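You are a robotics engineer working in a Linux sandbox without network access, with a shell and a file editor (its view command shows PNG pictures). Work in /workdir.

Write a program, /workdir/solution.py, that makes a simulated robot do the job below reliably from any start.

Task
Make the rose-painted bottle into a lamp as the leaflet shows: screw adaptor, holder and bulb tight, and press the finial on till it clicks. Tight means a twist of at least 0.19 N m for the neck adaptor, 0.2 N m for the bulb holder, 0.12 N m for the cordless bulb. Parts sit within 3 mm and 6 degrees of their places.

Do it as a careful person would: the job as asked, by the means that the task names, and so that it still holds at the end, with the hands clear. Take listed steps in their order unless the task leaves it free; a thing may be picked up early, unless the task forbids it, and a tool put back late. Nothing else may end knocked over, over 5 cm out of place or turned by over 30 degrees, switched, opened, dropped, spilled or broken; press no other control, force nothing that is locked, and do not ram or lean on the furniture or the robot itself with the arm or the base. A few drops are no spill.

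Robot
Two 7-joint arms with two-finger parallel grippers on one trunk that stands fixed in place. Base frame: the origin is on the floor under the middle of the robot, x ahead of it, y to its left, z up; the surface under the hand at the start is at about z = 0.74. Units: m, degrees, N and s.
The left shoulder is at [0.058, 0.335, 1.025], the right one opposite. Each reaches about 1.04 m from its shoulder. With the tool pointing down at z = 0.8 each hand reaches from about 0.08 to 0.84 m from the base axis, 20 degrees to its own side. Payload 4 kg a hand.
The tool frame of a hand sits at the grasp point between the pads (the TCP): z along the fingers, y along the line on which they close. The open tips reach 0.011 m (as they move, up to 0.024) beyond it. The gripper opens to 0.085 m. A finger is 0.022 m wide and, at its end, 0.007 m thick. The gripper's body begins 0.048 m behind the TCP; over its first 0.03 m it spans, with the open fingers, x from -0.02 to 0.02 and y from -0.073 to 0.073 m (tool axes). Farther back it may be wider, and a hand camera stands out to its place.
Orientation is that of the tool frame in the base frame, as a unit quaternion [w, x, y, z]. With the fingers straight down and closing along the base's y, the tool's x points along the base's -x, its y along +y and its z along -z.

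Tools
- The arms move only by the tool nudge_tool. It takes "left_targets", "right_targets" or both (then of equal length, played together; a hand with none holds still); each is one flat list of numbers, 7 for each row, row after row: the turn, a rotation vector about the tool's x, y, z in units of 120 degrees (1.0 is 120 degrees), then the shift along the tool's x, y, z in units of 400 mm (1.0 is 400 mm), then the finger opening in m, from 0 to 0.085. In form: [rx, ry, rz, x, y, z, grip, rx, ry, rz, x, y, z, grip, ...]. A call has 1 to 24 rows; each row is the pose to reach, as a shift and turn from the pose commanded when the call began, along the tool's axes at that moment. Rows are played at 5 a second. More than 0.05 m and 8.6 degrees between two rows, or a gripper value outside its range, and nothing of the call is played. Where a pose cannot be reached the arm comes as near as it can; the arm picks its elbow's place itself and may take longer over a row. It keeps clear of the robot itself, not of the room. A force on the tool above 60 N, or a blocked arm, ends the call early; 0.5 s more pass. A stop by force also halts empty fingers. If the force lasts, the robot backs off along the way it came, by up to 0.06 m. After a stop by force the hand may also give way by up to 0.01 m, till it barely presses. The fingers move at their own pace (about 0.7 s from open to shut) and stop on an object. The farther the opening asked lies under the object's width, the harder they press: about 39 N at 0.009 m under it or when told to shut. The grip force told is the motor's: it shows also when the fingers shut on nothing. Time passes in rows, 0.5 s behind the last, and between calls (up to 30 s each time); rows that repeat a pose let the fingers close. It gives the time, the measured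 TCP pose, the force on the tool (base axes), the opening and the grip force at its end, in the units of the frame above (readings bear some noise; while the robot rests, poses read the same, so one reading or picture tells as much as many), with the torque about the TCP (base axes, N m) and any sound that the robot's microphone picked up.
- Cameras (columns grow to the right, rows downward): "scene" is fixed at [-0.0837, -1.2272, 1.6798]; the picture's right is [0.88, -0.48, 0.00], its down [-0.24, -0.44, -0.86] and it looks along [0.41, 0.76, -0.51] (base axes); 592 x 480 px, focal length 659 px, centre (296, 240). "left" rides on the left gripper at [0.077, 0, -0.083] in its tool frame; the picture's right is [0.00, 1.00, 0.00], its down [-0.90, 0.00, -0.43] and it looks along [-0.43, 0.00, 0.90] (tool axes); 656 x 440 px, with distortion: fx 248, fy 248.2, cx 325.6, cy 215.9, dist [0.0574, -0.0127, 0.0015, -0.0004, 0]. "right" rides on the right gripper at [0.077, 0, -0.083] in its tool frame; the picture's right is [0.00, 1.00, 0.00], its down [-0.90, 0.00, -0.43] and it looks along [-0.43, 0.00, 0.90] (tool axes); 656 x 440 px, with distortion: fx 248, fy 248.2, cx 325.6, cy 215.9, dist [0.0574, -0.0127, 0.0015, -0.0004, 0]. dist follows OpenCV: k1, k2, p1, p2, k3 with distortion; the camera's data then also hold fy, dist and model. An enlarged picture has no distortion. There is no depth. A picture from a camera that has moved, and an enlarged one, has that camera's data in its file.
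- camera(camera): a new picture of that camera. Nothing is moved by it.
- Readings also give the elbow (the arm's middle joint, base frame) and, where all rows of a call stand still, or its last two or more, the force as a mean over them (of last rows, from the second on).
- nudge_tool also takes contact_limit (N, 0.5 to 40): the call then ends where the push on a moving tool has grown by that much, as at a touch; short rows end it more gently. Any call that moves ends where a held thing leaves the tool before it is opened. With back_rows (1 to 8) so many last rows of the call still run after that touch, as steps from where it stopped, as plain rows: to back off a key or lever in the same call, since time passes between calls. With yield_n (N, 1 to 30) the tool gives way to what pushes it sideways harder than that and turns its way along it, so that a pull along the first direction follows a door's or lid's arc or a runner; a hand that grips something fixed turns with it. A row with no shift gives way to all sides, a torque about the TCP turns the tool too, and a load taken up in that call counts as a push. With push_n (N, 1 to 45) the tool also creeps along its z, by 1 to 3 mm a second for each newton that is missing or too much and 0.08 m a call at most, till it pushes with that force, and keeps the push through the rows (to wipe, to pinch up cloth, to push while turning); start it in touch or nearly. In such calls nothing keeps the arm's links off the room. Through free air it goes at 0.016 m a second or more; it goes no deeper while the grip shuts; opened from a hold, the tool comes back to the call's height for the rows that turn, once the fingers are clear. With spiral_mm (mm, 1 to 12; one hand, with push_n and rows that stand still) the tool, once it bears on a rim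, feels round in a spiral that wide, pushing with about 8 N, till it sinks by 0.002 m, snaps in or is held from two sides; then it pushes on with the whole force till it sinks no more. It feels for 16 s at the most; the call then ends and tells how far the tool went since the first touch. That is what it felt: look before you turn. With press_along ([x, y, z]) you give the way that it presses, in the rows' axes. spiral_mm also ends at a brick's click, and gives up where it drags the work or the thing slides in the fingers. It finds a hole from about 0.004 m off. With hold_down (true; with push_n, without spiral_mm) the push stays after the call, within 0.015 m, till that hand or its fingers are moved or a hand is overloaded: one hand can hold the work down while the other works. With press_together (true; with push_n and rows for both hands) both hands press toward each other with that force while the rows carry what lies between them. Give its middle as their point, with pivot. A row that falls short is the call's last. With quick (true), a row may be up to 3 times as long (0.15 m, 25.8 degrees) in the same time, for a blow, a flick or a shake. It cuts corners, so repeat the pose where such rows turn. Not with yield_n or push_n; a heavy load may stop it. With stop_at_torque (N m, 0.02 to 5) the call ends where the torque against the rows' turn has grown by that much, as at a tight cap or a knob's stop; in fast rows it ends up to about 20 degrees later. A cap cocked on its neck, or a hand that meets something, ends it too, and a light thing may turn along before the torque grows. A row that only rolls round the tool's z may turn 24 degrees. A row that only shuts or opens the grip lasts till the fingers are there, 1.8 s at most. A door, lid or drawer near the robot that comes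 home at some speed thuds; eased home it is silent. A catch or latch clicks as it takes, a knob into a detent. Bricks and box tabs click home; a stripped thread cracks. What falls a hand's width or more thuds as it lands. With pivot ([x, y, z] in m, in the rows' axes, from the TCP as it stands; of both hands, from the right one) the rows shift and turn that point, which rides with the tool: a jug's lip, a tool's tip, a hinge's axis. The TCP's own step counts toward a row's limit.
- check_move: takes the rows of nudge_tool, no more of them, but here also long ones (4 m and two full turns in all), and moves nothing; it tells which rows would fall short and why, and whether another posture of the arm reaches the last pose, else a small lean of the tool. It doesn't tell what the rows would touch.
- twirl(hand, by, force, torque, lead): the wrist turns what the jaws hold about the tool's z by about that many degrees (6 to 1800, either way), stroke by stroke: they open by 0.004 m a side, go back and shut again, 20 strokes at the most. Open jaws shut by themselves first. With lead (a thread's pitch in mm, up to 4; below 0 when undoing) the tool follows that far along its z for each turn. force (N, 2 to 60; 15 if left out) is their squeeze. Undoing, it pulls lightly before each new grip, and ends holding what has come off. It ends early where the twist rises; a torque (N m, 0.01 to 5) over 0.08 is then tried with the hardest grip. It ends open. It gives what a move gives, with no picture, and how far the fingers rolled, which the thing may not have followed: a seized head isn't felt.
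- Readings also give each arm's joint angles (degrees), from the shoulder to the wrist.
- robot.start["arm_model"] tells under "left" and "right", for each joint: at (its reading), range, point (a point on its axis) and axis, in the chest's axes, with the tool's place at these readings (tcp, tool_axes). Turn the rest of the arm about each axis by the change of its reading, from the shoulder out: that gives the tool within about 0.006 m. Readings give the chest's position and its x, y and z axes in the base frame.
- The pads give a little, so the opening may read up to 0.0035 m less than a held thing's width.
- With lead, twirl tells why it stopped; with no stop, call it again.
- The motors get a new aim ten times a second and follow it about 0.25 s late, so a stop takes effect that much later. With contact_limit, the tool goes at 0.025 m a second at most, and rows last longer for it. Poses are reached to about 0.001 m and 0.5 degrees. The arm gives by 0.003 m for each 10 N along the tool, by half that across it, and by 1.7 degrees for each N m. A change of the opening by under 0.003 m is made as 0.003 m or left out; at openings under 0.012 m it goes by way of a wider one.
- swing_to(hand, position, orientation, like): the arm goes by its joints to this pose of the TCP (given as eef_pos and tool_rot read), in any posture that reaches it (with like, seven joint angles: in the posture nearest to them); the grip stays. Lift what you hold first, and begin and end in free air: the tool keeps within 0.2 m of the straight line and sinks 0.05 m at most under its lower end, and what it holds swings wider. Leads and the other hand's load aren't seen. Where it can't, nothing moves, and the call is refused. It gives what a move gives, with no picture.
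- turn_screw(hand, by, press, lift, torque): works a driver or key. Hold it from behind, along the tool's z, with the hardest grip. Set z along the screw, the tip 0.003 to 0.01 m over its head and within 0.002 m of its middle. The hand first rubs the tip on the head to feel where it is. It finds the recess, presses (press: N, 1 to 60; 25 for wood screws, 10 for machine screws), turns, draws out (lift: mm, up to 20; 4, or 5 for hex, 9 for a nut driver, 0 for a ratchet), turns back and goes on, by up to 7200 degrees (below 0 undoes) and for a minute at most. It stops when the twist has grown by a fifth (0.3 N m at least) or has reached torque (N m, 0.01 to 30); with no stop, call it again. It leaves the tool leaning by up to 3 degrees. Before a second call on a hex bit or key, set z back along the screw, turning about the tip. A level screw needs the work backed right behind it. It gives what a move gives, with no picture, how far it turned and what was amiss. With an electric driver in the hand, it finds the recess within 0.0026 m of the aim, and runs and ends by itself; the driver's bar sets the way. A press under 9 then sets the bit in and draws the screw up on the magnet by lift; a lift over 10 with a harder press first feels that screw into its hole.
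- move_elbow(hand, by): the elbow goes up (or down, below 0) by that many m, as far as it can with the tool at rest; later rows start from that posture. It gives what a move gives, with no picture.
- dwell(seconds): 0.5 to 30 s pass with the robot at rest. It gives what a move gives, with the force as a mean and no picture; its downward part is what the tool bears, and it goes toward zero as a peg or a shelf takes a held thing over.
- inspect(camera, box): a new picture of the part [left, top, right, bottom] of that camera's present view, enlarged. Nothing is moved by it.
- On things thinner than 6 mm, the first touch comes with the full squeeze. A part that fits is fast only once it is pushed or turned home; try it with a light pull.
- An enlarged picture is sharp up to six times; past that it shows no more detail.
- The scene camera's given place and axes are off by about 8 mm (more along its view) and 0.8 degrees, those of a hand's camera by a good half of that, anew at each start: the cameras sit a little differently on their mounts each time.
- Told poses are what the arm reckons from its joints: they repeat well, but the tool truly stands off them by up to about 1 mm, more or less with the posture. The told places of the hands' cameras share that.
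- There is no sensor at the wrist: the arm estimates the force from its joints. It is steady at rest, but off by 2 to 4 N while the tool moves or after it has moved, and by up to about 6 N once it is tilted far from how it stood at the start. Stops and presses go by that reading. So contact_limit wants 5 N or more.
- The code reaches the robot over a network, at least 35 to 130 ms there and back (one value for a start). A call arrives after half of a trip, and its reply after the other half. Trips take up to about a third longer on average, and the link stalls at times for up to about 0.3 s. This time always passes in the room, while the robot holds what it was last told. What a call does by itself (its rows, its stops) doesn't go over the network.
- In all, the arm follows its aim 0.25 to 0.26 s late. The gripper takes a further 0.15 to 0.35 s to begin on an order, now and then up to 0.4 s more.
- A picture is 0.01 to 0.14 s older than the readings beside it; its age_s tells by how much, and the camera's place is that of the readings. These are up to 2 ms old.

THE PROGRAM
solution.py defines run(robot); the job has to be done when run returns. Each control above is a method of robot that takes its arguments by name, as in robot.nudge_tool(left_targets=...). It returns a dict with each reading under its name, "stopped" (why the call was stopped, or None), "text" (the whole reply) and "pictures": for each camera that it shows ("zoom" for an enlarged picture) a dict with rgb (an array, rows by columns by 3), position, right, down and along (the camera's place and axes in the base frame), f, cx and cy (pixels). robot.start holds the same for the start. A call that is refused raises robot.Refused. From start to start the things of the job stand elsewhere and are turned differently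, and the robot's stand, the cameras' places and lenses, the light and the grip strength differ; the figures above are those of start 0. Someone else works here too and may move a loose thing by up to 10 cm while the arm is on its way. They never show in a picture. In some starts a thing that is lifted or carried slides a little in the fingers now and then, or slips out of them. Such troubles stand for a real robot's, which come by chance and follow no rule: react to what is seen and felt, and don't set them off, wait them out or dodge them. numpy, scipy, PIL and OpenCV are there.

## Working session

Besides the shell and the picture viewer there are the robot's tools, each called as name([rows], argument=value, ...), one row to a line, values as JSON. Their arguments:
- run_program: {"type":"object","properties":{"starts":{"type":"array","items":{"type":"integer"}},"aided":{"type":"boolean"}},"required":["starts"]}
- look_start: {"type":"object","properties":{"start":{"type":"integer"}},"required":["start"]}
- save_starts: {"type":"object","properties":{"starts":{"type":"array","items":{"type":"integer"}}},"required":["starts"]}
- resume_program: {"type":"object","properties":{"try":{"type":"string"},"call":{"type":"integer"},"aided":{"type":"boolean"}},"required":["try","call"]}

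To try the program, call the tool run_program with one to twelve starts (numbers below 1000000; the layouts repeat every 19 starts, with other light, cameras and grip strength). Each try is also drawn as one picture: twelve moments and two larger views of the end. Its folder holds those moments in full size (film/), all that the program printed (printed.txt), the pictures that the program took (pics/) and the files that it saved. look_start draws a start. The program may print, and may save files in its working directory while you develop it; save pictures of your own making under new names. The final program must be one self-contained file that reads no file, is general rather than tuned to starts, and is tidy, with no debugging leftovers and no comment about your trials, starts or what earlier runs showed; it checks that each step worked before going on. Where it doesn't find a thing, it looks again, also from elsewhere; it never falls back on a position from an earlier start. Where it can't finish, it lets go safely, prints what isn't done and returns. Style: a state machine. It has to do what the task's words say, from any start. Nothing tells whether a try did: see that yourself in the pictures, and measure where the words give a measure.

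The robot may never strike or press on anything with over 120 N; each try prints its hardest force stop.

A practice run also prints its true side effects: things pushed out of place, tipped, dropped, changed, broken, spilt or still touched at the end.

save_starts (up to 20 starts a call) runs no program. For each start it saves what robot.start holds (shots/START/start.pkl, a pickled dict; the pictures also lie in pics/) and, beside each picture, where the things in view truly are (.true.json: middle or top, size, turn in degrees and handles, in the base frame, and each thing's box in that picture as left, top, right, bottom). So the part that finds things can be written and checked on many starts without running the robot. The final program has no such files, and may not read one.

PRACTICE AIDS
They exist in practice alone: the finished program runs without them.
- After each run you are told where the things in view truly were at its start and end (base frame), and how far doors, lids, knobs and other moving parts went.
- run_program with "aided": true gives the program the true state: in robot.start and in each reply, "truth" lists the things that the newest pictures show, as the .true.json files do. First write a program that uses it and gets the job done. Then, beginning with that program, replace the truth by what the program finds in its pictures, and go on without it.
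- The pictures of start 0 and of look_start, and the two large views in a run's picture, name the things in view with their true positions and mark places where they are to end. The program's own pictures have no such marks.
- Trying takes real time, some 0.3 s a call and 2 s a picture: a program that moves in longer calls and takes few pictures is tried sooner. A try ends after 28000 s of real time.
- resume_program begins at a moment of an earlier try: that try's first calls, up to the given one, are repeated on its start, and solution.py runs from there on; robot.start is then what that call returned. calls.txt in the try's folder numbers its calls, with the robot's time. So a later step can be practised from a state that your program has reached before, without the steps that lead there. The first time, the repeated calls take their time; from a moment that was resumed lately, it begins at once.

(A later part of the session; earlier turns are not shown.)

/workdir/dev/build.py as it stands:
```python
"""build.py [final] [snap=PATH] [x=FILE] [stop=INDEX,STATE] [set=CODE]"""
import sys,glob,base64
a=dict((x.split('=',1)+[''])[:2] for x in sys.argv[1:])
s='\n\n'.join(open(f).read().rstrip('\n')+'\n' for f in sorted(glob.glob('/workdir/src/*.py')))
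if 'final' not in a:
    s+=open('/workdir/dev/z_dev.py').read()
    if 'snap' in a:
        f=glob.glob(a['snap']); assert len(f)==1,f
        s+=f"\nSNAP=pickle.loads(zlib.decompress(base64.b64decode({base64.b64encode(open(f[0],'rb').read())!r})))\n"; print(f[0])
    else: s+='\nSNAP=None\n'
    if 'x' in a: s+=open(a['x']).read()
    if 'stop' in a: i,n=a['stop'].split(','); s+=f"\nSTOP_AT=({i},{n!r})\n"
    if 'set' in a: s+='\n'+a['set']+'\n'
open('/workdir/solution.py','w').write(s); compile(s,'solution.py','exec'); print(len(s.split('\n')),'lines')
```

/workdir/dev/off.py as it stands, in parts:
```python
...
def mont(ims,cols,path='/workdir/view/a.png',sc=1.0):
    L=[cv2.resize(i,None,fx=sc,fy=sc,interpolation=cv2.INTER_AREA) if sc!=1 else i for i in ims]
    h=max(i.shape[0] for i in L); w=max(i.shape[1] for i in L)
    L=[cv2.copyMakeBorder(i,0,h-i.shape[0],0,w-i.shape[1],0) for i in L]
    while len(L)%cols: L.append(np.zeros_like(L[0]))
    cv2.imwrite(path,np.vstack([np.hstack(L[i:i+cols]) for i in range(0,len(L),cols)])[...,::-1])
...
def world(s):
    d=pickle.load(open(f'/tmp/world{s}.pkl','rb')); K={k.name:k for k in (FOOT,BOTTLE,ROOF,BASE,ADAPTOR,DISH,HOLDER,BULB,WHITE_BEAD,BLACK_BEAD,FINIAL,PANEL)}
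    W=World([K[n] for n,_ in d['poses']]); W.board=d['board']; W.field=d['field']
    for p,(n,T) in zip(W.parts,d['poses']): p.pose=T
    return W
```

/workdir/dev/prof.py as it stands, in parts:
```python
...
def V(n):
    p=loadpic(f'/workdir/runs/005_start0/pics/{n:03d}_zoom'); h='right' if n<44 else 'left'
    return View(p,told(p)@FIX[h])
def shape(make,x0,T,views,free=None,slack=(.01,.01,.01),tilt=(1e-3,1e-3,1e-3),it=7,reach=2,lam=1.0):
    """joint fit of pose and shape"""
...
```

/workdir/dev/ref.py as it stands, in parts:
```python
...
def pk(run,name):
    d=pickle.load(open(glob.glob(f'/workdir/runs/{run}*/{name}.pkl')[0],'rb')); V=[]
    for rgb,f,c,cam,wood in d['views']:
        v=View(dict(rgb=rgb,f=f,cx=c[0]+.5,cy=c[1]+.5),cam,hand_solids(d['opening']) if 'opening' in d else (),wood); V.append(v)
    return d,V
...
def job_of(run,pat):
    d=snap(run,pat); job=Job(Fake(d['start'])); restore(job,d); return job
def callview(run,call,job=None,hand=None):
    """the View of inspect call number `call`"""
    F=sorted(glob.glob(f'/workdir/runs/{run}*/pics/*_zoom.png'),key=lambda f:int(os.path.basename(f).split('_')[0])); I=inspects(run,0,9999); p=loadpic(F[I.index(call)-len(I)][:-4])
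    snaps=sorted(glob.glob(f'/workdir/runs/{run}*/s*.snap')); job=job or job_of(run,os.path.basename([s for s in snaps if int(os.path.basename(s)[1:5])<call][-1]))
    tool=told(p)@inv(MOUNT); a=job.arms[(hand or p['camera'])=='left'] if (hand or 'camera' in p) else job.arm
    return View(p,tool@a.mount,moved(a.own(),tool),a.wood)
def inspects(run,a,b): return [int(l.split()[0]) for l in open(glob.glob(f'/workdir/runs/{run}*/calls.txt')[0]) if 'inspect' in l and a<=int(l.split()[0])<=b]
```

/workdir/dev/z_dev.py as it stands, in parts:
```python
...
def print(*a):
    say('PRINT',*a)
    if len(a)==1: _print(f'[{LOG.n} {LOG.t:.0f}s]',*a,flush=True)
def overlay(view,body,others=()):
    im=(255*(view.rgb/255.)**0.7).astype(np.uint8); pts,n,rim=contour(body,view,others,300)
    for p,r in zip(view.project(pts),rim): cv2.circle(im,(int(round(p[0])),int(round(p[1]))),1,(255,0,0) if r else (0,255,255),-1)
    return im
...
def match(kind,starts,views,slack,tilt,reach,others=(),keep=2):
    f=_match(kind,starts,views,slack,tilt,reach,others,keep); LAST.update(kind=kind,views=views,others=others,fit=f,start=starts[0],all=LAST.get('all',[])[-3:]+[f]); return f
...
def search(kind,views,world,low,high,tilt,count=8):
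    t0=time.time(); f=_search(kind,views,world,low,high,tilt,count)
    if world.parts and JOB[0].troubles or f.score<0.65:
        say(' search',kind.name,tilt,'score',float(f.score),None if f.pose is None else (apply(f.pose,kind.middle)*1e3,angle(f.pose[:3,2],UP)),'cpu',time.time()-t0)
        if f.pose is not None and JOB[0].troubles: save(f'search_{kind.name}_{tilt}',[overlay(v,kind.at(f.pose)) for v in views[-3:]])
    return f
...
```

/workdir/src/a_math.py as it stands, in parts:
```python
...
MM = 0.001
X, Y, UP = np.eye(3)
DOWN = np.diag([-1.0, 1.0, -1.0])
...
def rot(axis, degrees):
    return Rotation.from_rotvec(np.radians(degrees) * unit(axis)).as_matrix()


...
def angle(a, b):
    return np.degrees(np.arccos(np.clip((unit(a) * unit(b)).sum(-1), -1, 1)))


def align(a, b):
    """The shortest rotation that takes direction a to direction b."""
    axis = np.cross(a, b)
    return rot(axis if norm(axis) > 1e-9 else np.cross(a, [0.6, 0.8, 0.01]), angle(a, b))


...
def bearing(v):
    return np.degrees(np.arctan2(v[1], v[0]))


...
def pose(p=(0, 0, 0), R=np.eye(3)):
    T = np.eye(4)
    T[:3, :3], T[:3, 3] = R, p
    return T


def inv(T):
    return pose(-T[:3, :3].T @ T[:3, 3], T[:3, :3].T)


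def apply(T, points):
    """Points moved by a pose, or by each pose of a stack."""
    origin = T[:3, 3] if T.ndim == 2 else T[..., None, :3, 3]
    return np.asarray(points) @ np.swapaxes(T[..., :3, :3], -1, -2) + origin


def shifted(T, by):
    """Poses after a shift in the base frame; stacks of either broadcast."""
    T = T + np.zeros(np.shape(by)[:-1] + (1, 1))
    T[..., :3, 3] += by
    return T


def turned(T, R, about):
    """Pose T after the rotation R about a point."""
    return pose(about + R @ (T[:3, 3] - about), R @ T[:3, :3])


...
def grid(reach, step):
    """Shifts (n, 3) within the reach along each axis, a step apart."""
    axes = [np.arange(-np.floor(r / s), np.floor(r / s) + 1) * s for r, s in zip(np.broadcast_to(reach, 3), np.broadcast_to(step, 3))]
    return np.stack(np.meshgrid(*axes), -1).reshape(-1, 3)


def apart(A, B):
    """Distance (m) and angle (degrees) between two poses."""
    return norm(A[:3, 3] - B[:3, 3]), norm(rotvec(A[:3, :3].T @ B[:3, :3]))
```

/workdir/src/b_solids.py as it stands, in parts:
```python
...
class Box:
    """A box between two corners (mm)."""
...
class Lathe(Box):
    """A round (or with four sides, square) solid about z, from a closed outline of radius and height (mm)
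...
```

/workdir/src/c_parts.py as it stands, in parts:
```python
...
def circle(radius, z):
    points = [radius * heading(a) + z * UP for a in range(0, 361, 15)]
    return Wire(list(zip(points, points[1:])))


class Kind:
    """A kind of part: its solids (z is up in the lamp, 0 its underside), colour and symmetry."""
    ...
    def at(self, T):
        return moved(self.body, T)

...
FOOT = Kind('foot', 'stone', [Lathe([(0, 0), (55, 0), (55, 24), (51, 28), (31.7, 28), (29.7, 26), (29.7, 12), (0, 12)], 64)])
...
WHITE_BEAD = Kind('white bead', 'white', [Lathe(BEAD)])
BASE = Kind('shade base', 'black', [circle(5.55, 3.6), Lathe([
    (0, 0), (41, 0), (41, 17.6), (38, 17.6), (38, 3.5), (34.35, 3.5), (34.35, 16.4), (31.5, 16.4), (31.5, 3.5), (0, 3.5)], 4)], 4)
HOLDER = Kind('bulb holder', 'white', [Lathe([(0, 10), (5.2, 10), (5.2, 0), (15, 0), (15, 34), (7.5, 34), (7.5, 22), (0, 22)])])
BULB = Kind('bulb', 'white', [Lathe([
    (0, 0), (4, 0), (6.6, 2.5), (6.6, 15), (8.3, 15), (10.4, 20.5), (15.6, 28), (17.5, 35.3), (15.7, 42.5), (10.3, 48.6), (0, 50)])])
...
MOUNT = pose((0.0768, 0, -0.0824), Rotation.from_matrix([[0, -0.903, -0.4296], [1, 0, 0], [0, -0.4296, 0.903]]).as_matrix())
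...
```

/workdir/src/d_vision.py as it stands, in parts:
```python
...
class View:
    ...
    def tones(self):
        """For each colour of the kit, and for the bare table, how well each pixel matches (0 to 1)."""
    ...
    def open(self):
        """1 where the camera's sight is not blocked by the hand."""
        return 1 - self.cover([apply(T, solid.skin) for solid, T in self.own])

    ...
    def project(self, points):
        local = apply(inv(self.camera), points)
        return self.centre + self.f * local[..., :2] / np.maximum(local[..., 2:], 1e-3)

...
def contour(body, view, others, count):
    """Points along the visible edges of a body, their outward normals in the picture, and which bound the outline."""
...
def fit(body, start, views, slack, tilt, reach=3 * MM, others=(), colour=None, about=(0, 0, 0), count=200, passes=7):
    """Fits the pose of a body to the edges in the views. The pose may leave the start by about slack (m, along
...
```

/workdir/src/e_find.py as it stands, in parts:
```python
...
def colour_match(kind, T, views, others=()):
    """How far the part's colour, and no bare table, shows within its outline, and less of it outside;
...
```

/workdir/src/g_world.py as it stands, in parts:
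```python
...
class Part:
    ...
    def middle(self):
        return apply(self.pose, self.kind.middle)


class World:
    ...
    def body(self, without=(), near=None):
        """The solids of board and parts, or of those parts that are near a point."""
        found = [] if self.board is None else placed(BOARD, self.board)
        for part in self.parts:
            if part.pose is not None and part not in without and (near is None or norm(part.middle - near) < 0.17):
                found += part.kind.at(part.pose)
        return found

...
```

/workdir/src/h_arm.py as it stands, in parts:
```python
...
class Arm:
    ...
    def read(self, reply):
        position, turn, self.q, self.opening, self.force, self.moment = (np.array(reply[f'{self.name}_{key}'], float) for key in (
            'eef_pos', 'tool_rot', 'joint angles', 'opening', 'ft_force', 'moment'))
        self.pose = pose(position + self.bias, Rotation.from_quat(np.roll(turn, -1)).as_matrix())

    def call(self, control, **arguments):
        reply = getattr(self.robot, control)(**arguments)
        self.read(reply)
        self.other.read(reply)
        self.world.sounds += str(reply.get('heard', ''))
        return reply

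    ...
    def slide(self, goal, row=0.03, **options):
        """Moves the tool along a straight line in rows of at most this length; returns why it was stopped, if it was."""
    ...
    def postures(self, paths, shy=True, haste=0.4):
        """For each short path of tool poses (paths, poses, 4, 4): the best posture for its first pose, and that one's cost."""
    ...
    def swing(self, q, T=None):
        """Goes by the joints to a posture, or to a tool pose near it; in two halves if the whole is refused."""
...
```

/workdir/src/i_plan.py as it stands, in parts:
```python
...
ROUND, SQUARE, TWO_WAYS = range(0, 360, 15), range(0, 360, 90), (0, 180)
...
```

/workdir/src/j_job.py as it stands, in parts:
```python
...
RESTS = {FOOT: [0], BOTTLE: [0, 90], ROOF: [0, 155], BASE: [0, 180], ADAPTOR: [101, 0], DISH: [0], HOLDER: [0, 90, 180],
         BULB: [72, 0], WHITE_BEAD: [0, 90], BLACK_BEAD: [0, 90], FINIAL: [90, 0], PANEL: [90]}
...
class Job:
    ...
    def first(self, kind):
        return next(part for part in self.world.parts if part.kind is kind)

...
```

View /workdir/view/a.png

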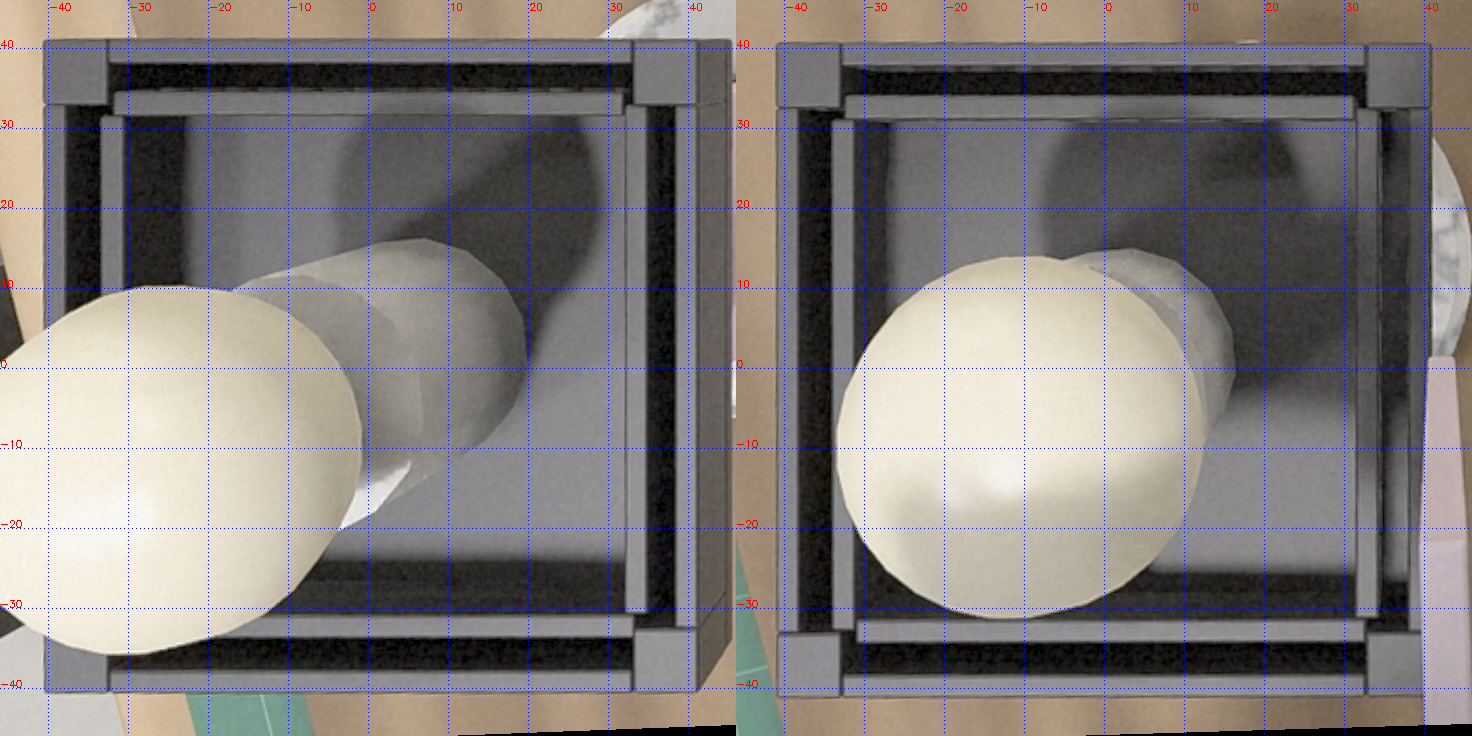

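```bash
cd /workdir; cat > /tmp/a.py <<'E'
exec(open('/workdir/dev/ref.py').read())
def four(low,high):
    out=[]
    for a in SQUARE:
        R=rot(UP,a).round(); out.append(Box(R@low,R@high))
    return out
def base(x):
    o,a,b,c,h,h2,hp,p,fl,li,ow=x
    return [Box((-o+.3,-o+.3,0),(o-.3,o-.3,fl))]+four((a,-p,0),(ow,p,h))+four((c,-li,fl),(b,li,h2))+four((p,p,0),(o,o,hp))
x0=[40.8,38,34.3,31.5,17.6,16.2,17.7,32.8,3.5,32,40.8]
for vs in ([51,60,69],):
    x,T,i=shape(base,x0,pose((.574,.236,.749)),[V(n) for n in vs],tilt=(.2,.2,3))
ims=i[1:]
for r,s,a,b in (('034_start3','s0422*',423,427),):
    j=job_of(r,s); B=j.first(BASE); Vs=[callview(r,c,j,'right') for c in inspects(r,a,b)]
    x,T,i=shape(base,x0,pose((0.4871,0.0448,0.9629),rot(UP,-14.25)),Vs,tilt=(.3,.3,3)); ims+=i
mont(ims,2,sc=1.1)
E
python /tmp/a.py
```

```text
x [40.84, 37.96, 34.36, 31.37, 17.41, 16.44, 17.41, 32.87, 3.81, 32.45, 40.87] sd [0.11, 0.09, 0.09, 0.09, 0.14, 0.15, 0.19, 0.12, 0.2, 0.22, 0.1]
T [0.5749 0.2342 0.7499] [-0.0028  0.0002  1.    ] score 0.65 D [[-0.1, 0.5, -0.1], [-0.2, -0.4, -0.2], [0.3, -0.1, 0.2]]
x [40.87, 38.03, 34.27, 31.53, 17.67, 16.55, 17.56, 32.95, 3.38, 32.55, 40.85] sd [0.33, 0.3, 0.27, 0.25, 0.44, 0.42, 0.48, 0.27, 0.52, 0.34, 0.32]
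T [0.4872 0.0449 0.9633] [-0.0042  0.0023  1.    ] score 0.72 D [[0.1, 0.2, -0.3], [-0.1, -0.2, 0.3]]
```

View /workdir/view/a.png

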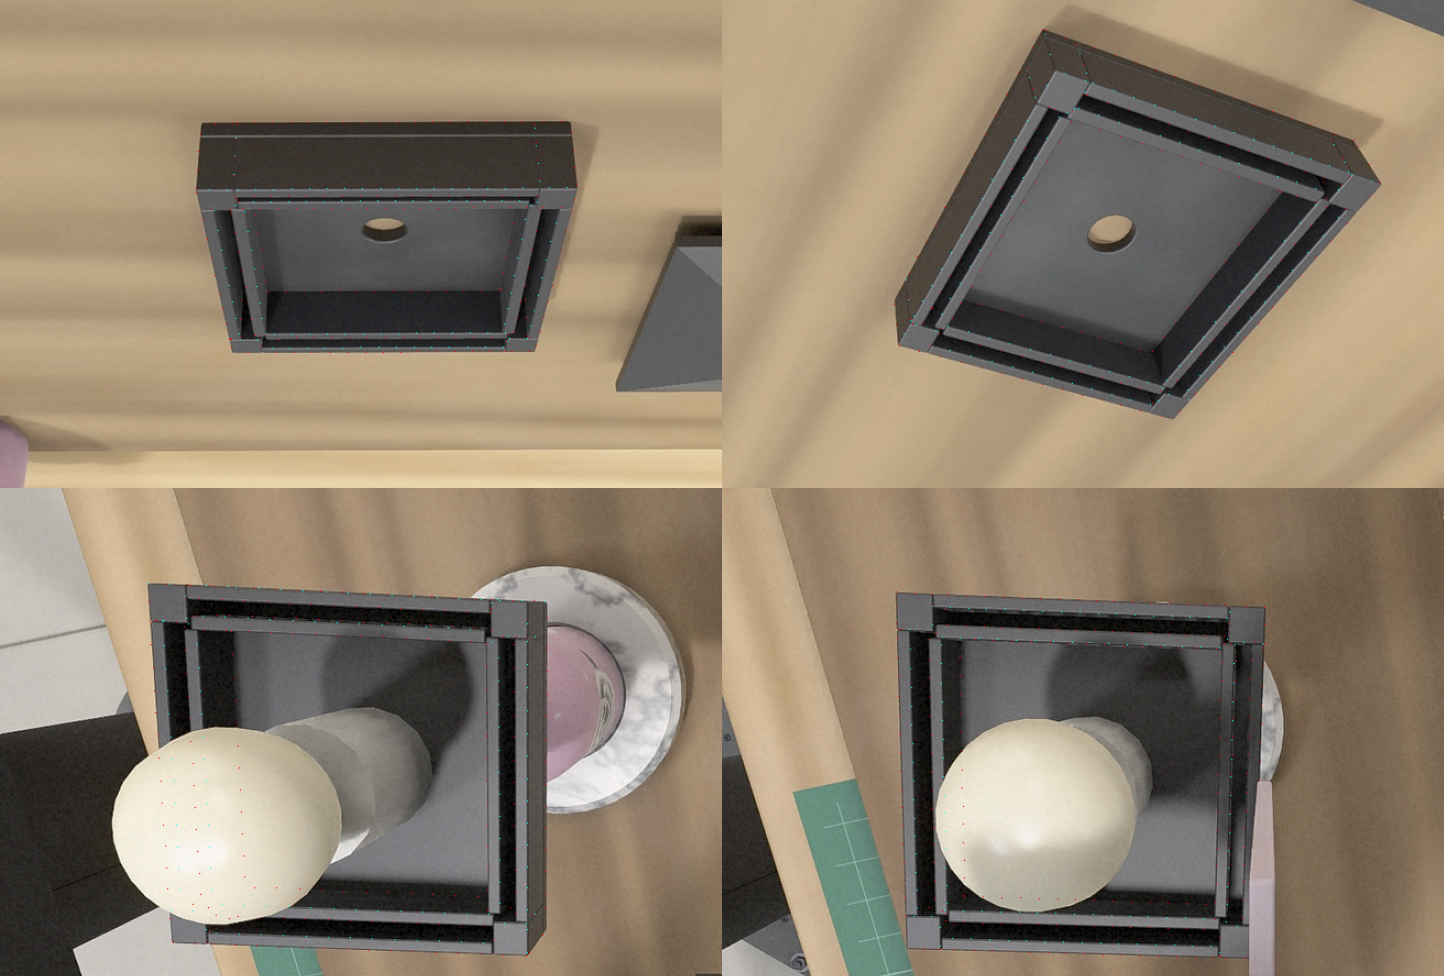

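```bash
cd /workdir; python - <<'E'
s=open('src/c_parts.py').read()
a=s.index("BASE = Kind("); b=s.index("HOLDER = Kind(")
s=s[:a]+"""BASE = Kind('shade base', 'black', [
    Lathe([(0, 0), (40.85, 0), (40.85, 17.5), (38, 17.5), (38, 3.5), (34.3, 3.5), (34.3, 16.5), (31.45, 16.5), (31.45, 3.5), (0, 3.5)], 4),
    *(Box((32.9 * x, 32.9 * y, 16), (40.85 * x, 40.85 * y, 17.7)) for x in (1, -1) for y in (1, -1)), circle(5.55, 3.6)], 4)
"""+s[b:]
open('src/c_parts.py','w').write(s)
E
cat > /tmp/a.py <<'E'
exec(open('/workdir/dev/ref.py').read())
import re
for r in ('034_start1','034_start3','034_start4'):
    L=open(f'/workdir/runs/{r}/log.txt').read().split('\n')
    for k,l in enumerate(L):
        m=re.match(r'\[(\d+) .*== place (9|10|11|12) panel',l)
        if not m: continue
        n=int(m[1]); fl=next(x for x in L[k:] if 'fit shade base' in x); c=int(fl[1:].split()[0])
        j=job_of(r,f's{n:04d}_*place*'); B=j.first(BASE); Vs=[callview(r,i,j,j.arm.name) for i in inspects(r,n+1,c)]
        num=lambda key:np.array(re.search(key+r' \[([^\]]*)\]',fl)[1].split(),float)
        true=B.middle+(num('moved')+num('true-fit'))*MM
        foot=j.first(FOOT); ch=turned(np.eye(4),align(foot.pose[:3,2],UP),B.middle); ch=shifted(ch,UP*(0.9715-B.middle[2]))
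        for p in j.world.parts:
            if p.mounted: p.pose=ch@p.pose
        out=[]
        for zs in (2,0.5,0.01):
            f=match(BASE,[B.pose],Vs,(2*MM,2*MM,zs*MM),(.4,.4,5),3*MM,j.world.body([B],B.middle))
            out.append(f'{f.score:.2f} {((true-apply(f.pose,BASE.middle))*1e3).round(1)} t{angle(f.pose[:3,2],UP):.1f}')
        print(r[4:],m[2],j.arm.name,num('true-fit').round(1),*out,sep=' | ')
E
python /tmp/a.py; grep -h 'PRINT rest' runs/034_start[134]/log.txt | awk '{printf "%s/%s ", $5,$6} END{print ""}'
```

```text
start1 | 9 | right | [-1.2  1.   0.1] | 0.85 [-1.3  1.  -0. ] t0.2 | 0.84 [-1.2  1.   0.2] t0.1 | 0.79 [-1.   1.1  0.6] t0.1
start1 | 10 | right | [-2.3  0.8  0. ] | 0.78 [-2.2  0.7 -0.3] t0.1 | 0.76 [-2.2  0.8  0.1] t0.1 | 0.73 [-2.3  0.9  0.5] t0.2
start1 | 11 | right | [-1.8  1.1  0.1] | 0.67 [-1.8  1.1 -0.1] t0.1 | 0.69 [-1.7  1.1  0.2] t0.1 | 0.72 [-1.7  1.1  0.5] t0.1
start1 | 12 | right | [-2.8  0.7 -0.3] | 0.76 [-2.9  0.7  0.5] t0.2 | 0.76 [-2.9  0.7  0.5] t0.2 | 0.77 [-2.9  0.7  0.6] t0.2
start3 | 9 | right | [ 1.8  0.1 -0. ] | 0.80 [1.9 0.1 0.3] t0.1 | 0.79 [2.  0.1 0.4] t0.1 | 0.78 [2.  0.1 0.6] t0.1
start3 | 10 | right | [ 2.  -1.2 -0.3] | 0.78 [ 2.  -1.2 -0. ] t0.2 | 0.81 [ 2.1 -1.2  0.3] t0.2 | 0.80 [ 2.3 -1.2  0.5] t0.1
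start3 | 11 | right | [ 0.3 -1.4  1.3] | 0.74 [ 0.6 -1.4  1.8] t0.1 | 0.69 [ 1.  -1.3  0.8] t0.1 | 0.64 [ 1.1 -1.3  0.5] t0.1
start3 | 12 | right | [ 1.6 -1.9  2.2] | 0.57 [ 1.8 -1.8  1.3] t0.1 | 0.51 [ 2.  -1.2  0.7] t0.0 | 0.51 [ 2.  -1.1  0.6] t0.0
start3 | 12 | right | [ 1.6 -2.   0.8] | 0.84 [ 1.8 -1.8 -0.2] t0.1 | 0.82 [ 1.8 -1.9  0.3] t0.1 | 0.82 [ 1.8 -2.   0.5] t0.1
start3 | 12 | right | [ 1.6 -1.3  0.2] | 0.84 [ 1.6 -1.2  0.4] t0.0 | 0.83 [ 1.6 -1.2  0.5] t0.0 | 0.82 [ 1.6 -1.2  0.6] t0.1
start3 | 12 | right | [ 1.6 -1.7  0.3] | 0.76 [ 1.7 -1.6  0.5] t0.1 | 0.75 [ 1.7 -1.6  0.5] t0.1 | 0.75 [ 1.7 -1.7  0.6] t0.1
start4 | 9 | left | [2.1 0.3 0.1] | 0.80 [ 2.   0.3 -0.1] t0.1 | 0.82 [2.1 0.3 0.1] t0.2 | 0.79 [2.2 0.3 0.5] t0.2
start4 | 10 | left | [1.8 0.5 0.6] | 0.86 [1.8 0.5 0.4] t0.0 | 0.86 [1.8 0.5 0.5] t0.0 | 0.87 [1.8 0.5 0.5] t0.0
start4 | 10 | left | [1.6 0.7 0.6] | 0.89 [1.6 0.6 0.3] t0.2 | 0.89 [1.6 0.6 0.4] t0.2 | 0.88 [1.6 0.7 0.6] t0.2
start4 | 11 | right | [-0.4 -0.6  0.9] | 0.86 [-0.5 -0.6  0.5] t0.1 | 0.86 [-0.5 -0.6  0.5] t0.1 | 0.86 [-0.5 -0.6  0.5] t0.1
start4 | 12 | right | [0.2 0.2 1. ] | 0.81 [0.1 0.3 0.6] t0.0 | 0.81 [0.1 0.3 0.6] t0.0 | 0.81 [0.1 0.3 0.5] t0.0
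-0.38/0.0 5.65/6.0 1.46/0.0 0.27/0.0 1.91/0.0 1.71/0.0 0.42/0.0 5.6/6.0 8.78/8.0 0.4/0.0 0.67/0.0 0.56/0.0 0.86/0.0 0.71/0.0 1.78/1.0 2.61/0.0 6.0/6.0 1.43/0.0 1.57/0.0 1.31/0.0 0.06/0.0 1.17/0.0 7.17/6.0 8.92/8.0 -0.57/0.0 1.2/0.0 3.85/0.0 -0.26/0.0 4.91/6.0 1.16/0.0 0.86/0.0 2.01/0.0 0.71/0.0 0.39/0.0 5.77/6.0 9.27/8.0 1.32/0.0 0.9/0.0 1.21/0.0 1.39/0.0 0.15/0.0 1.46/1.0 
```

```bash
cd /workdir; cat > /tmp/a.py <<'E'
exec(open('/workdir/dev/ref.py').read())
def ov(v,body,others):
    im=(255*(v.rgb/255.)**0.6).astype(np.uint8); pts,n,rim=contour(body,v,others,400)
    for p,r in zip(v.project(pts),rim): cv2.circle(im,(int(round(p[0])),int(round(p[1]))),1,(255,0,0) if r else (0,255,255),-1)
    return im
ims=[]
for r,n,c in (('034_start3',518,522),('034_start3',485,490)):
    j=job_of(r,f's{n:04d}_*place*'); B=j.first(BASE); Vs=[callview(r,i,j,j.arm.name) for i in inspects(r,n+1,c)]
    foot=j.first(FOOT); ch=turned(np.eye(4),align(foot.pose[:3,2],UP),B.middle); ch=shifted(ch,UP*(0.9718-B.middle[2]))
    for p in j.world.parts:
        if p.mounted: p.pose=ch@p.pose
    o=j.world.body([B],B.middle)
    for sh in grid((.002,.002,0),.002):
        f=match(BASE,[shifted(B.pose,sh)],Vs,(2*MM,2*MM,.7*MM),(.4,.4,5),2*MM,o); print(round(f.score,2),(f.pose[:3,3]*1e3).round(1),round(bearing(f.pose[:3,0]),1))
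    f=match(BASE,[B.pose],Vs,(2*MM,2*MM,.7*MM),(.4,.4,5),3*MM,o); print('*',round(f.score,2),(f.pose[:3,3]*1e3).round(1),round(bearing(f.pose[:3,0]),1),[apart(v.camera,Vs[0].camera) for v in Vs])
    ims+=[ov(v,BASE.at(f.pose),o) for v in Vs]
mont(ims,2,sc=1.1)
E
python /tmp/a.py
```

```text
0.53 [487.   46.  962.8] -14.7
0.52 [487.   46.  962.8] -14.8
0.41 [489.6  45.3 962.9] -14.8
0.51 [487.   46.1 962.7] -14.8
0.51 [487.   46.1 962.7] -14.8
0.44 [489.8  45.9 962.8] -14.2
0.6 [487.2  46.9 962.6] -14.7
0.4 [487.9  49.4 962.9] -14.8
0.26 [490.5  48.7 963. ] -14.8
* 0.51 [487.   46.1 962.7] -14.8 [(np.float64(0.0), np.float64(0.0)), (np.float64(0.06896630794378734), np.float64(0.06959519932934752))]
0.45 [487.3  43.6 962.4] -14.2
0.46 [487.4  43.6 962.3] -14.2
0.7 [488.1  46.3 962.4] -14.1
0.66 [488.   46.3 962.5] -14.1
0.68 [488.   46.3 962.4] -14.1
0.7 [488.1  46.3 962.4] -14.1
0.48 [485.9  46.9 962.6] -14.2
0.68 [488.1  46.4 962.4] -14.1
0.55 [488.9  49.6 962.6] -14.1
* 0.69 [488.1  46.3 962.4] -14.1 [(np.float64(0.0), np.float64(0.0)), (np.float64(0.08600950733833275), np.float64(0.29266847140653723))]
```

View /workdir/view/a.png

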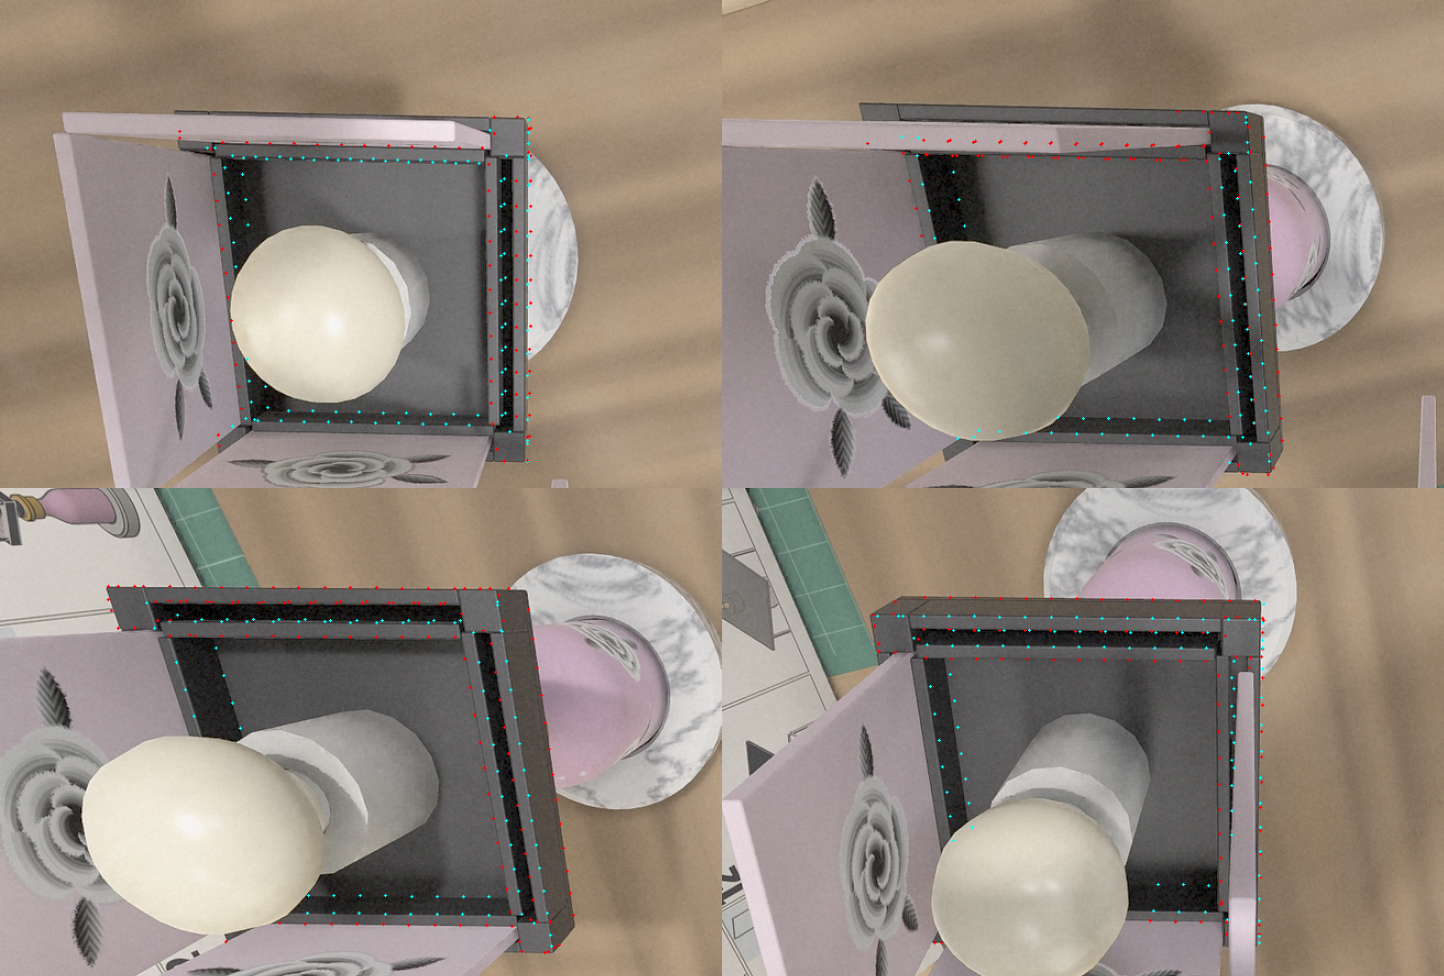

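```bash
cd /workdir; cat > /tmp/a.py <<'E'
exec(open('/workdir/dev/ref.py').read())
import re
for r in ('034_start1','034_start3','034_start4'):
    L=open(f'/workdir/runs/{r}/log.txt').read().split('\n'); C={int(l.split()[0]):l.split()[1:] for l in open(f'/workdir/runs/{r}/calls.txt')}
    for k,l in enumerate(L):
        m=re.match(r'\[(\d+) .*== place (9|10|11|12) panel',l)
        if not m: continue
        n=int(m[1]); fl=next(x for x in L[k:] if 'fit shade base' in x); c=int(fl[1:].split()[0])
        j=job_of(r,f's{n:04d}_*place*'); B=j.first(BASE); I=inspects(r,n+1,c); Vs=[callview(r,i,j,j.arm.name) for i in I]
        foot=j.first(FOOT); ch=turned(np.eye(4),align(foot.pose[:3,2],UP),B.middle); ch=shifted(ch,UP*(0.9719-B.middle[2]))
        for p in j.world.parts:
            if p.mounted: p.pose=ch@p.pose
        o=j.world.body([B],B.middle)
        F=match(BASE,[B.pose],Vs,(2*MM,2*MM,1e-5),(.01,.01,5),3*MM,o); out=[]
        for v,i in zip(Vs,I):
            f=match(BASE,[shifted(F.pose,s) for s in grid((.001,.001,0),.001)],[v],(2*MM,2*MM,1e-5),(.01,.01,5),1.5*MM,o); R=(v.camera@inv(MOUNT))[:3,:3]
            out.append(f"{f.score:.2f} d{((f.pose-F.pose)[:3,3]@R*1e3).round(1)[:2]} at{((F.pose[:3,3]-v.camera[:3,3])@R*1e3).round()} {C[i-1][2][:5]}")
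        print(r[4:],m[2],*out,sep=' | ')
E
python /tmp/a.py
```

```text
start1 | 9 | 0.86 d[-0.1 -0.1] at[-109.  -92.  201.] swing | 0.87 d[0.1 0.1] at[-55. -55. 231.] nudge
start1 | 10 | 0.88 d[ 0.2 -0. ] at[ -1. -15. 230.] swing | 0.86 d[-0.5  0. ] at[-82. -39. 198.] swing
start1 | 11 | 0.84 d[-0.1 -0.1] at[-30.   3. 230.] swing | 0.53 d[0.1 0.2] at[-43.  45. 200.] nudge
start1 | 12 | 0.73 d[-0.   0.1] at[-103.  116.  200.] nudge | 0.71 d[ 0.  -0.2] at[-40.  46. 229.] nudge
start3 | 9 | 0.84 d[0.2 0.2] at[ -98. -103.  205.] swing | 0.80 d[-0.2 -0.2] at[-86. -44. 210.] nudge
start3 | 10 | 0.85 d[0.3 0.3] at[-45.  77. 220.] swing | 0.88 d[-0.3 -0.2] at[-86.  25. 209.] nudge
start3 | 11 | 0.74 d[-0.2 -0. ] at[ -39. -112.  206.] swing | 0.81 d[ 0.2 -0.8] at[-86. -38. 204.] nudge
start3 | 12 | 0.82 d[-0.1 -0.9] at[-30. -51. 265.] swing | 0.66 d[0.1 0. ] at[-37. -81. 203.] nudge
start3 | 12 | 0.90 d[-0.  0.] at[-27. -52. 262.] nudge | 0.80 d[-0.3 -0. ] at[-34. -82. 202.] nudge
start3 | 12 | 0.91 d[-0.  -0.2] at[-29. -53. 264.] nudge | 0.82 d[0.1 0.2] at[-35. -83. 204.] nudge
start3 | 12 | 0.88 d[-0.1 -0.1] at[-29. -53. 264.] nudge | 0.66 d[0.1 0.1] at[-35. -83. 233.] nudge
start4 | 9 | 0.86 d[0.  0.2] at[-95. 117. 207.] swing | 0.82 d[-0.1 -0.3] at[-95.  51. 237.] nudge
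start4 | 10 | 0.88 d[ 0. -0.] at[-29.  13. 222.] swing | 0.80 d[-0.1  0. ] at[-84.  50. 208.] swing
start4 | 10 | 0.84 d[0.  0.1] at[-86. 117. 206.] nudge | 0.88 d[-0.  -0.1] at[-68.  23. 211.] nudge
start4 | 11 | 0.89 d[ 0.  -0.1] at[-37. -61. 253.] swing | 0.83 d[-0.  0.] at[-102.  -65.  236.] swing
start4 | 12 | 0.77 d[-0.1 -0. ] at[-40. -58. 253.] swing | 0.80 d[0.1 0. ] at[-113.  -61.  265.] swing
```

```bash
cd /workdir; cat > dev/exp.py <<'E'
def experiment(job):
    arm=job.arms[0]; job.world.field=job.world.field*0+1
    def pic():
        p=arm.robot.inspect(camera='right',box=[270,100,380,174])['pictures']['zoom']; return p
    for k,(p,yaw) in enumerate([((.5,-.1,1.05),0),((.45,-.15,1.05),-120),((.5,-.05,1.1),-200),((.55,-.05,1.05),-190),((.5,-.2,1.05),-60),((.5,-.15,1.05),-60),((.5,-.1,1.08),-60)]):
        T=pose(p,rot(UP,yaw)@DOWN); q,c=arm.postures(T[None,None])
        if k<5: arm.swing(q[0],T)
        else: arm.slide(T)
        r0=arm.pose[:3,3].copy(); P=[pic()]
        for _ in range(2): arm.call('dwell',seconds=0.5); P.append(pic())
        g=[cv2.cvtColor(np.asarray(x['rgb']),cv2.COLOR_RGB2GRAY).astype(np.float32) for x in P]
        sh=[np.array(cv2.findTransformECC(cv2.GaussianBlur(g[2],(0,0),2),cv2.GaussianBlur(x,(0,0),2),np.eye(2,3,dtype=np.float32),cv2.MOTION_TRANSLATION)[1][:,2])*0.4/P[0]['f']*1e3 for x in g[:2]]
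        print(str((k,'reply-last',(r0-arm.pose[:3,3])*1e3,'told',[(np.array(x['position'])-P[2]['position'])*1e3 for x in P[:2]],'image mm',sh,'age',P[0]['age_s'])))
E
python dev/build.py x=dev/exp.py
```

```text
2051 lines
```

run_program(starts=[3], aided=true)

```text
start 3: the program ran to its end; ended at 40 s after 42 calls; force stops 0; side effects: none; picture: runs/035_start3/film.png
truly, at the start (base frame, m): lamp foot middle [0.485, 0.045, 0.763], turned -90.0 degrees; lamp bottle middle [0.6, 0.084, 0.824], turned -68.0 degrees; brass dish middle [0.552, -0.101, 0.753], turned 144.0 degrees; wooden bead middle [0.316, 0.098, 0.747], turned 80.0 degrees; wooden bead middle [0.363, -0.004, 0.755], turned -31.0 degrees; wooden bead middle [0.402, 0.104, 0.755], turned 178.0 degrees; shade base middle [0.54, 0.197, 0.758], turned -78.0 degrees; shade panel middle [0.431, -0.265, 0.796], turned -90.0 degrees; shade panel middle [0.467, -0.265, 0.796], turned -90.0 degrees; shade panel middle [0.503, -0.265, 0.796], turned -90.0 degrees; shade panel middle [0.539, -0.265, 0.796], turned -90.0 degrees; shade roof middle [0.515, 0.35, 0.769], turned -90.0 degrees; neck adaptor middle [0.346, -0.227, 0.762], turned -173.0 degrees; bulb holder middle [0.574, -0.025, 0.766], turned 177.0 degrees; cordless bulb middle [0.602, -0.285, 0.762], turned -146.0 degrees; finial middle [0.385, 0.299, 0.759], turned 67.0 degrees
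truly, at the end (base frame, m): lamp foot middle [0.485, 0.045, 0.763], turned -90.0 degrees; lamp bottle middle [0.6, 0.084, 0.824], turned -68.0 degrees; brass dish middle [0.552, -0.101, 0.753], turned 144.0 degrees; wooden bead middle [0.316, 0.098, 0.747], turned 80.0 degrees; wooden bead middle [0.363, -0.004, 0.755], turned -31.0 degrees; wooden bead middle [0.402, 0.104, 0.755], turned 178.0 degrees; shade base middle [0.54, 0.197, 0.758], turned -78.0 degrees; shade panel middle [0.431, -0.265, 0.796], turned -90.0 degrees; shade panel middle [0.467, -0.265, 0.796], turned -90.0 degrees; shade panel middle [0.503, -0.265, 0.796], turned -90.0 degrees; shade panel middle [0.539, -0.265, 0.796], turned -90.0 degrees; shade roof middle [0.515, 0.35, 0.769], turned -90.0 degrees; neck adaptor middle [0.346, -0.227, 0.762], turned -173.0 degrees; bulb holder middle [0.574, -0.025, 0.766], turned 177.0 degrees; cordless bulb middle [0.602, -0.285, 0.762], turned -146.0 degrees; finial middle [0.385, 0.299, 0.759], turned 67.0 degrees
[6 4s] (0, 'reply-last', array([-0.1,  0.4,  0.2]), 'told', [array([-0.2,  0.4,  0.1]), array([ 0. ,  0. , -0.1])], 'image mm', [array([0.15, 0.11], dtype=float32), array([0.01, 0.01], dtype=float32)], 'age', 0.128)
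[12 13s] (1, 'reply-last', array([ 0. , -0.1,  0.1]), 'told', [array([-0.1, -0.1,  0.2]), array([0., 0., 0.])], 'image mm', [array([-0.14, -0.13], dtype=float32), array([0.07, 0.  ], dtype=float32)], 'age', 0.109)
[18 20s] (2, 'reply-last', array([0. , 0.1, 0. ]), 'told', [array([ 0. ,  0. , -0.1]), array([0., 0., 0.])], 'image mm', [array([-0.12,  0.12], dtype=float32), array([-0.01,  0.04], dtype=float32)], 'age', 0.131)
[24 24s] (3, 'reply-last', array([0. , 0.3, 0.1]), 'told', [array([0. , 0.2, 0.1]), array([ 0. , -0.1,  0.1])], 'image mm', [array([0.93, 0.54], dtype=float32), array([ 0.01, -0.03], dtype=float32)], 'age', 0.134)
[30 33s] (4, 'reply-last', array([0., 0., 0.]), 'told', [array([-0.1, -0.1,  0. ]), array([ 0. ,  0. , -0.1])], 'image mm', [array([0.04, 0.03], dtype=float32), array([0.02, 0.01], dtype=float32)], 'age', 0.115)
[36 36s] (5, 'reply-last', array([ 0.3, -0.6, -0.4]), 'told', [array([ 0.1,  0.1, -0.2]), array([0. , 0. , 0.1])], 'image mm', [array([ 0.99, -1.37], dtype=float32), array([-0.04, -0.03], dtype=float32)], 'age', 0.122)
[42 40s] (6, 'reply-last', array([ 0.3, -0.1,  0. ]), 'told', [array([0.2, 0.4, 0. ]), array([-0.1,  0. ,  0.1])], 'image mm', [array([ 0.63, -1.11], dtype=float32), array([-0.04, -0.04], dtype=float32)], 'age', 0.117)
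[42 40s] END index 0 real 49 wait 48 pics 21
```

```bash
cd /workdir; cat > /tmp/a.py <<'E'
exec(open('/workdir/dev/ref.py').read())
K={k.name:k for k in RESTS}; ims=[]
for f in sorted(glob.glob('/workdir/runs/034*/h*.pkl')):
    r=f.split('/')[-2]; d,Vs=pk(r,os.path.basename(f)[:-4]); k=K[d['kind']]
    if k.colour!='white': continue
    e=fit(k.body,d['pose'],Vs,.1*MM,.1,MM,colour=k.colour,about=k.middle)
    c=colour_match(k,e.pose,Vs); print(r,f[-9:-4],k.name,round(e.score,2),np.round(c,2))
    if k is BULB or len(ims)<2:
        im=overlay(Vs[0],k.at(d['pose']),gamma=0.8); cv2.putText(im,r[4:]+f[-9:-4],(5,25),0,.8,(255,255,0),2); ims+=[im,np.dstack([Vs[0].tones['white']*255]*3).astype(np.uint8)]
mont(ims[:16],4,sc=0.55)
E
python /tmp/a.py
```

```text
034_start1 h0205 white bead 0.82 [0.41 0.71]
034_start1 h0293 bulb holder 0.73 [0.5  0.55]
034_start1 h0352 bulb 0.89 [0.27 0.39]
034_start2 h0211 white bead 0.85 [0.73 0.  ]
034_start2 h0402 bulb 0.46 [0.54 0.41]
034_start2 h0408 bulb 0.39 [0.42 0.36]
034_start2 h0414 bulb 0.48 [0.38 0.37]
034_start2 h0420 bulb 0.48 [0.38 0.37]
034_start2 h0426 bulb 0.74 [0.17 0.  ]
034_start2 h0429 bulb 0.48 [0.68 0.86]
034_start2 h0460 bulb 0.49 [0.21 0.48]
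034_start2 h0469 bulb 0.43 [0.54 0.64]
034_start2 h0475 bulb 0.86 [0.78 0.2 ]
034_start2 h0482 bulb 0.86 [0.28 0.09]
034_start3 h0197 white bead 0.7 [0.52 0.52]
034_start3 h0295 bulb holder 0.88 [0.93 0.71]
034_start3 h0361 bulb 0.86 [0.27 0.54]
034_start4 h0187 white bead 0.82 [0.55 0.84]
034_start4 h0282 bulb holder 0.77 [0.54 0.71]
034_start4 h0289 bulb holder 0.78 [0.3 0. ]
034_start4 h0350 bulb 0.79 [0.3  0.67]
```

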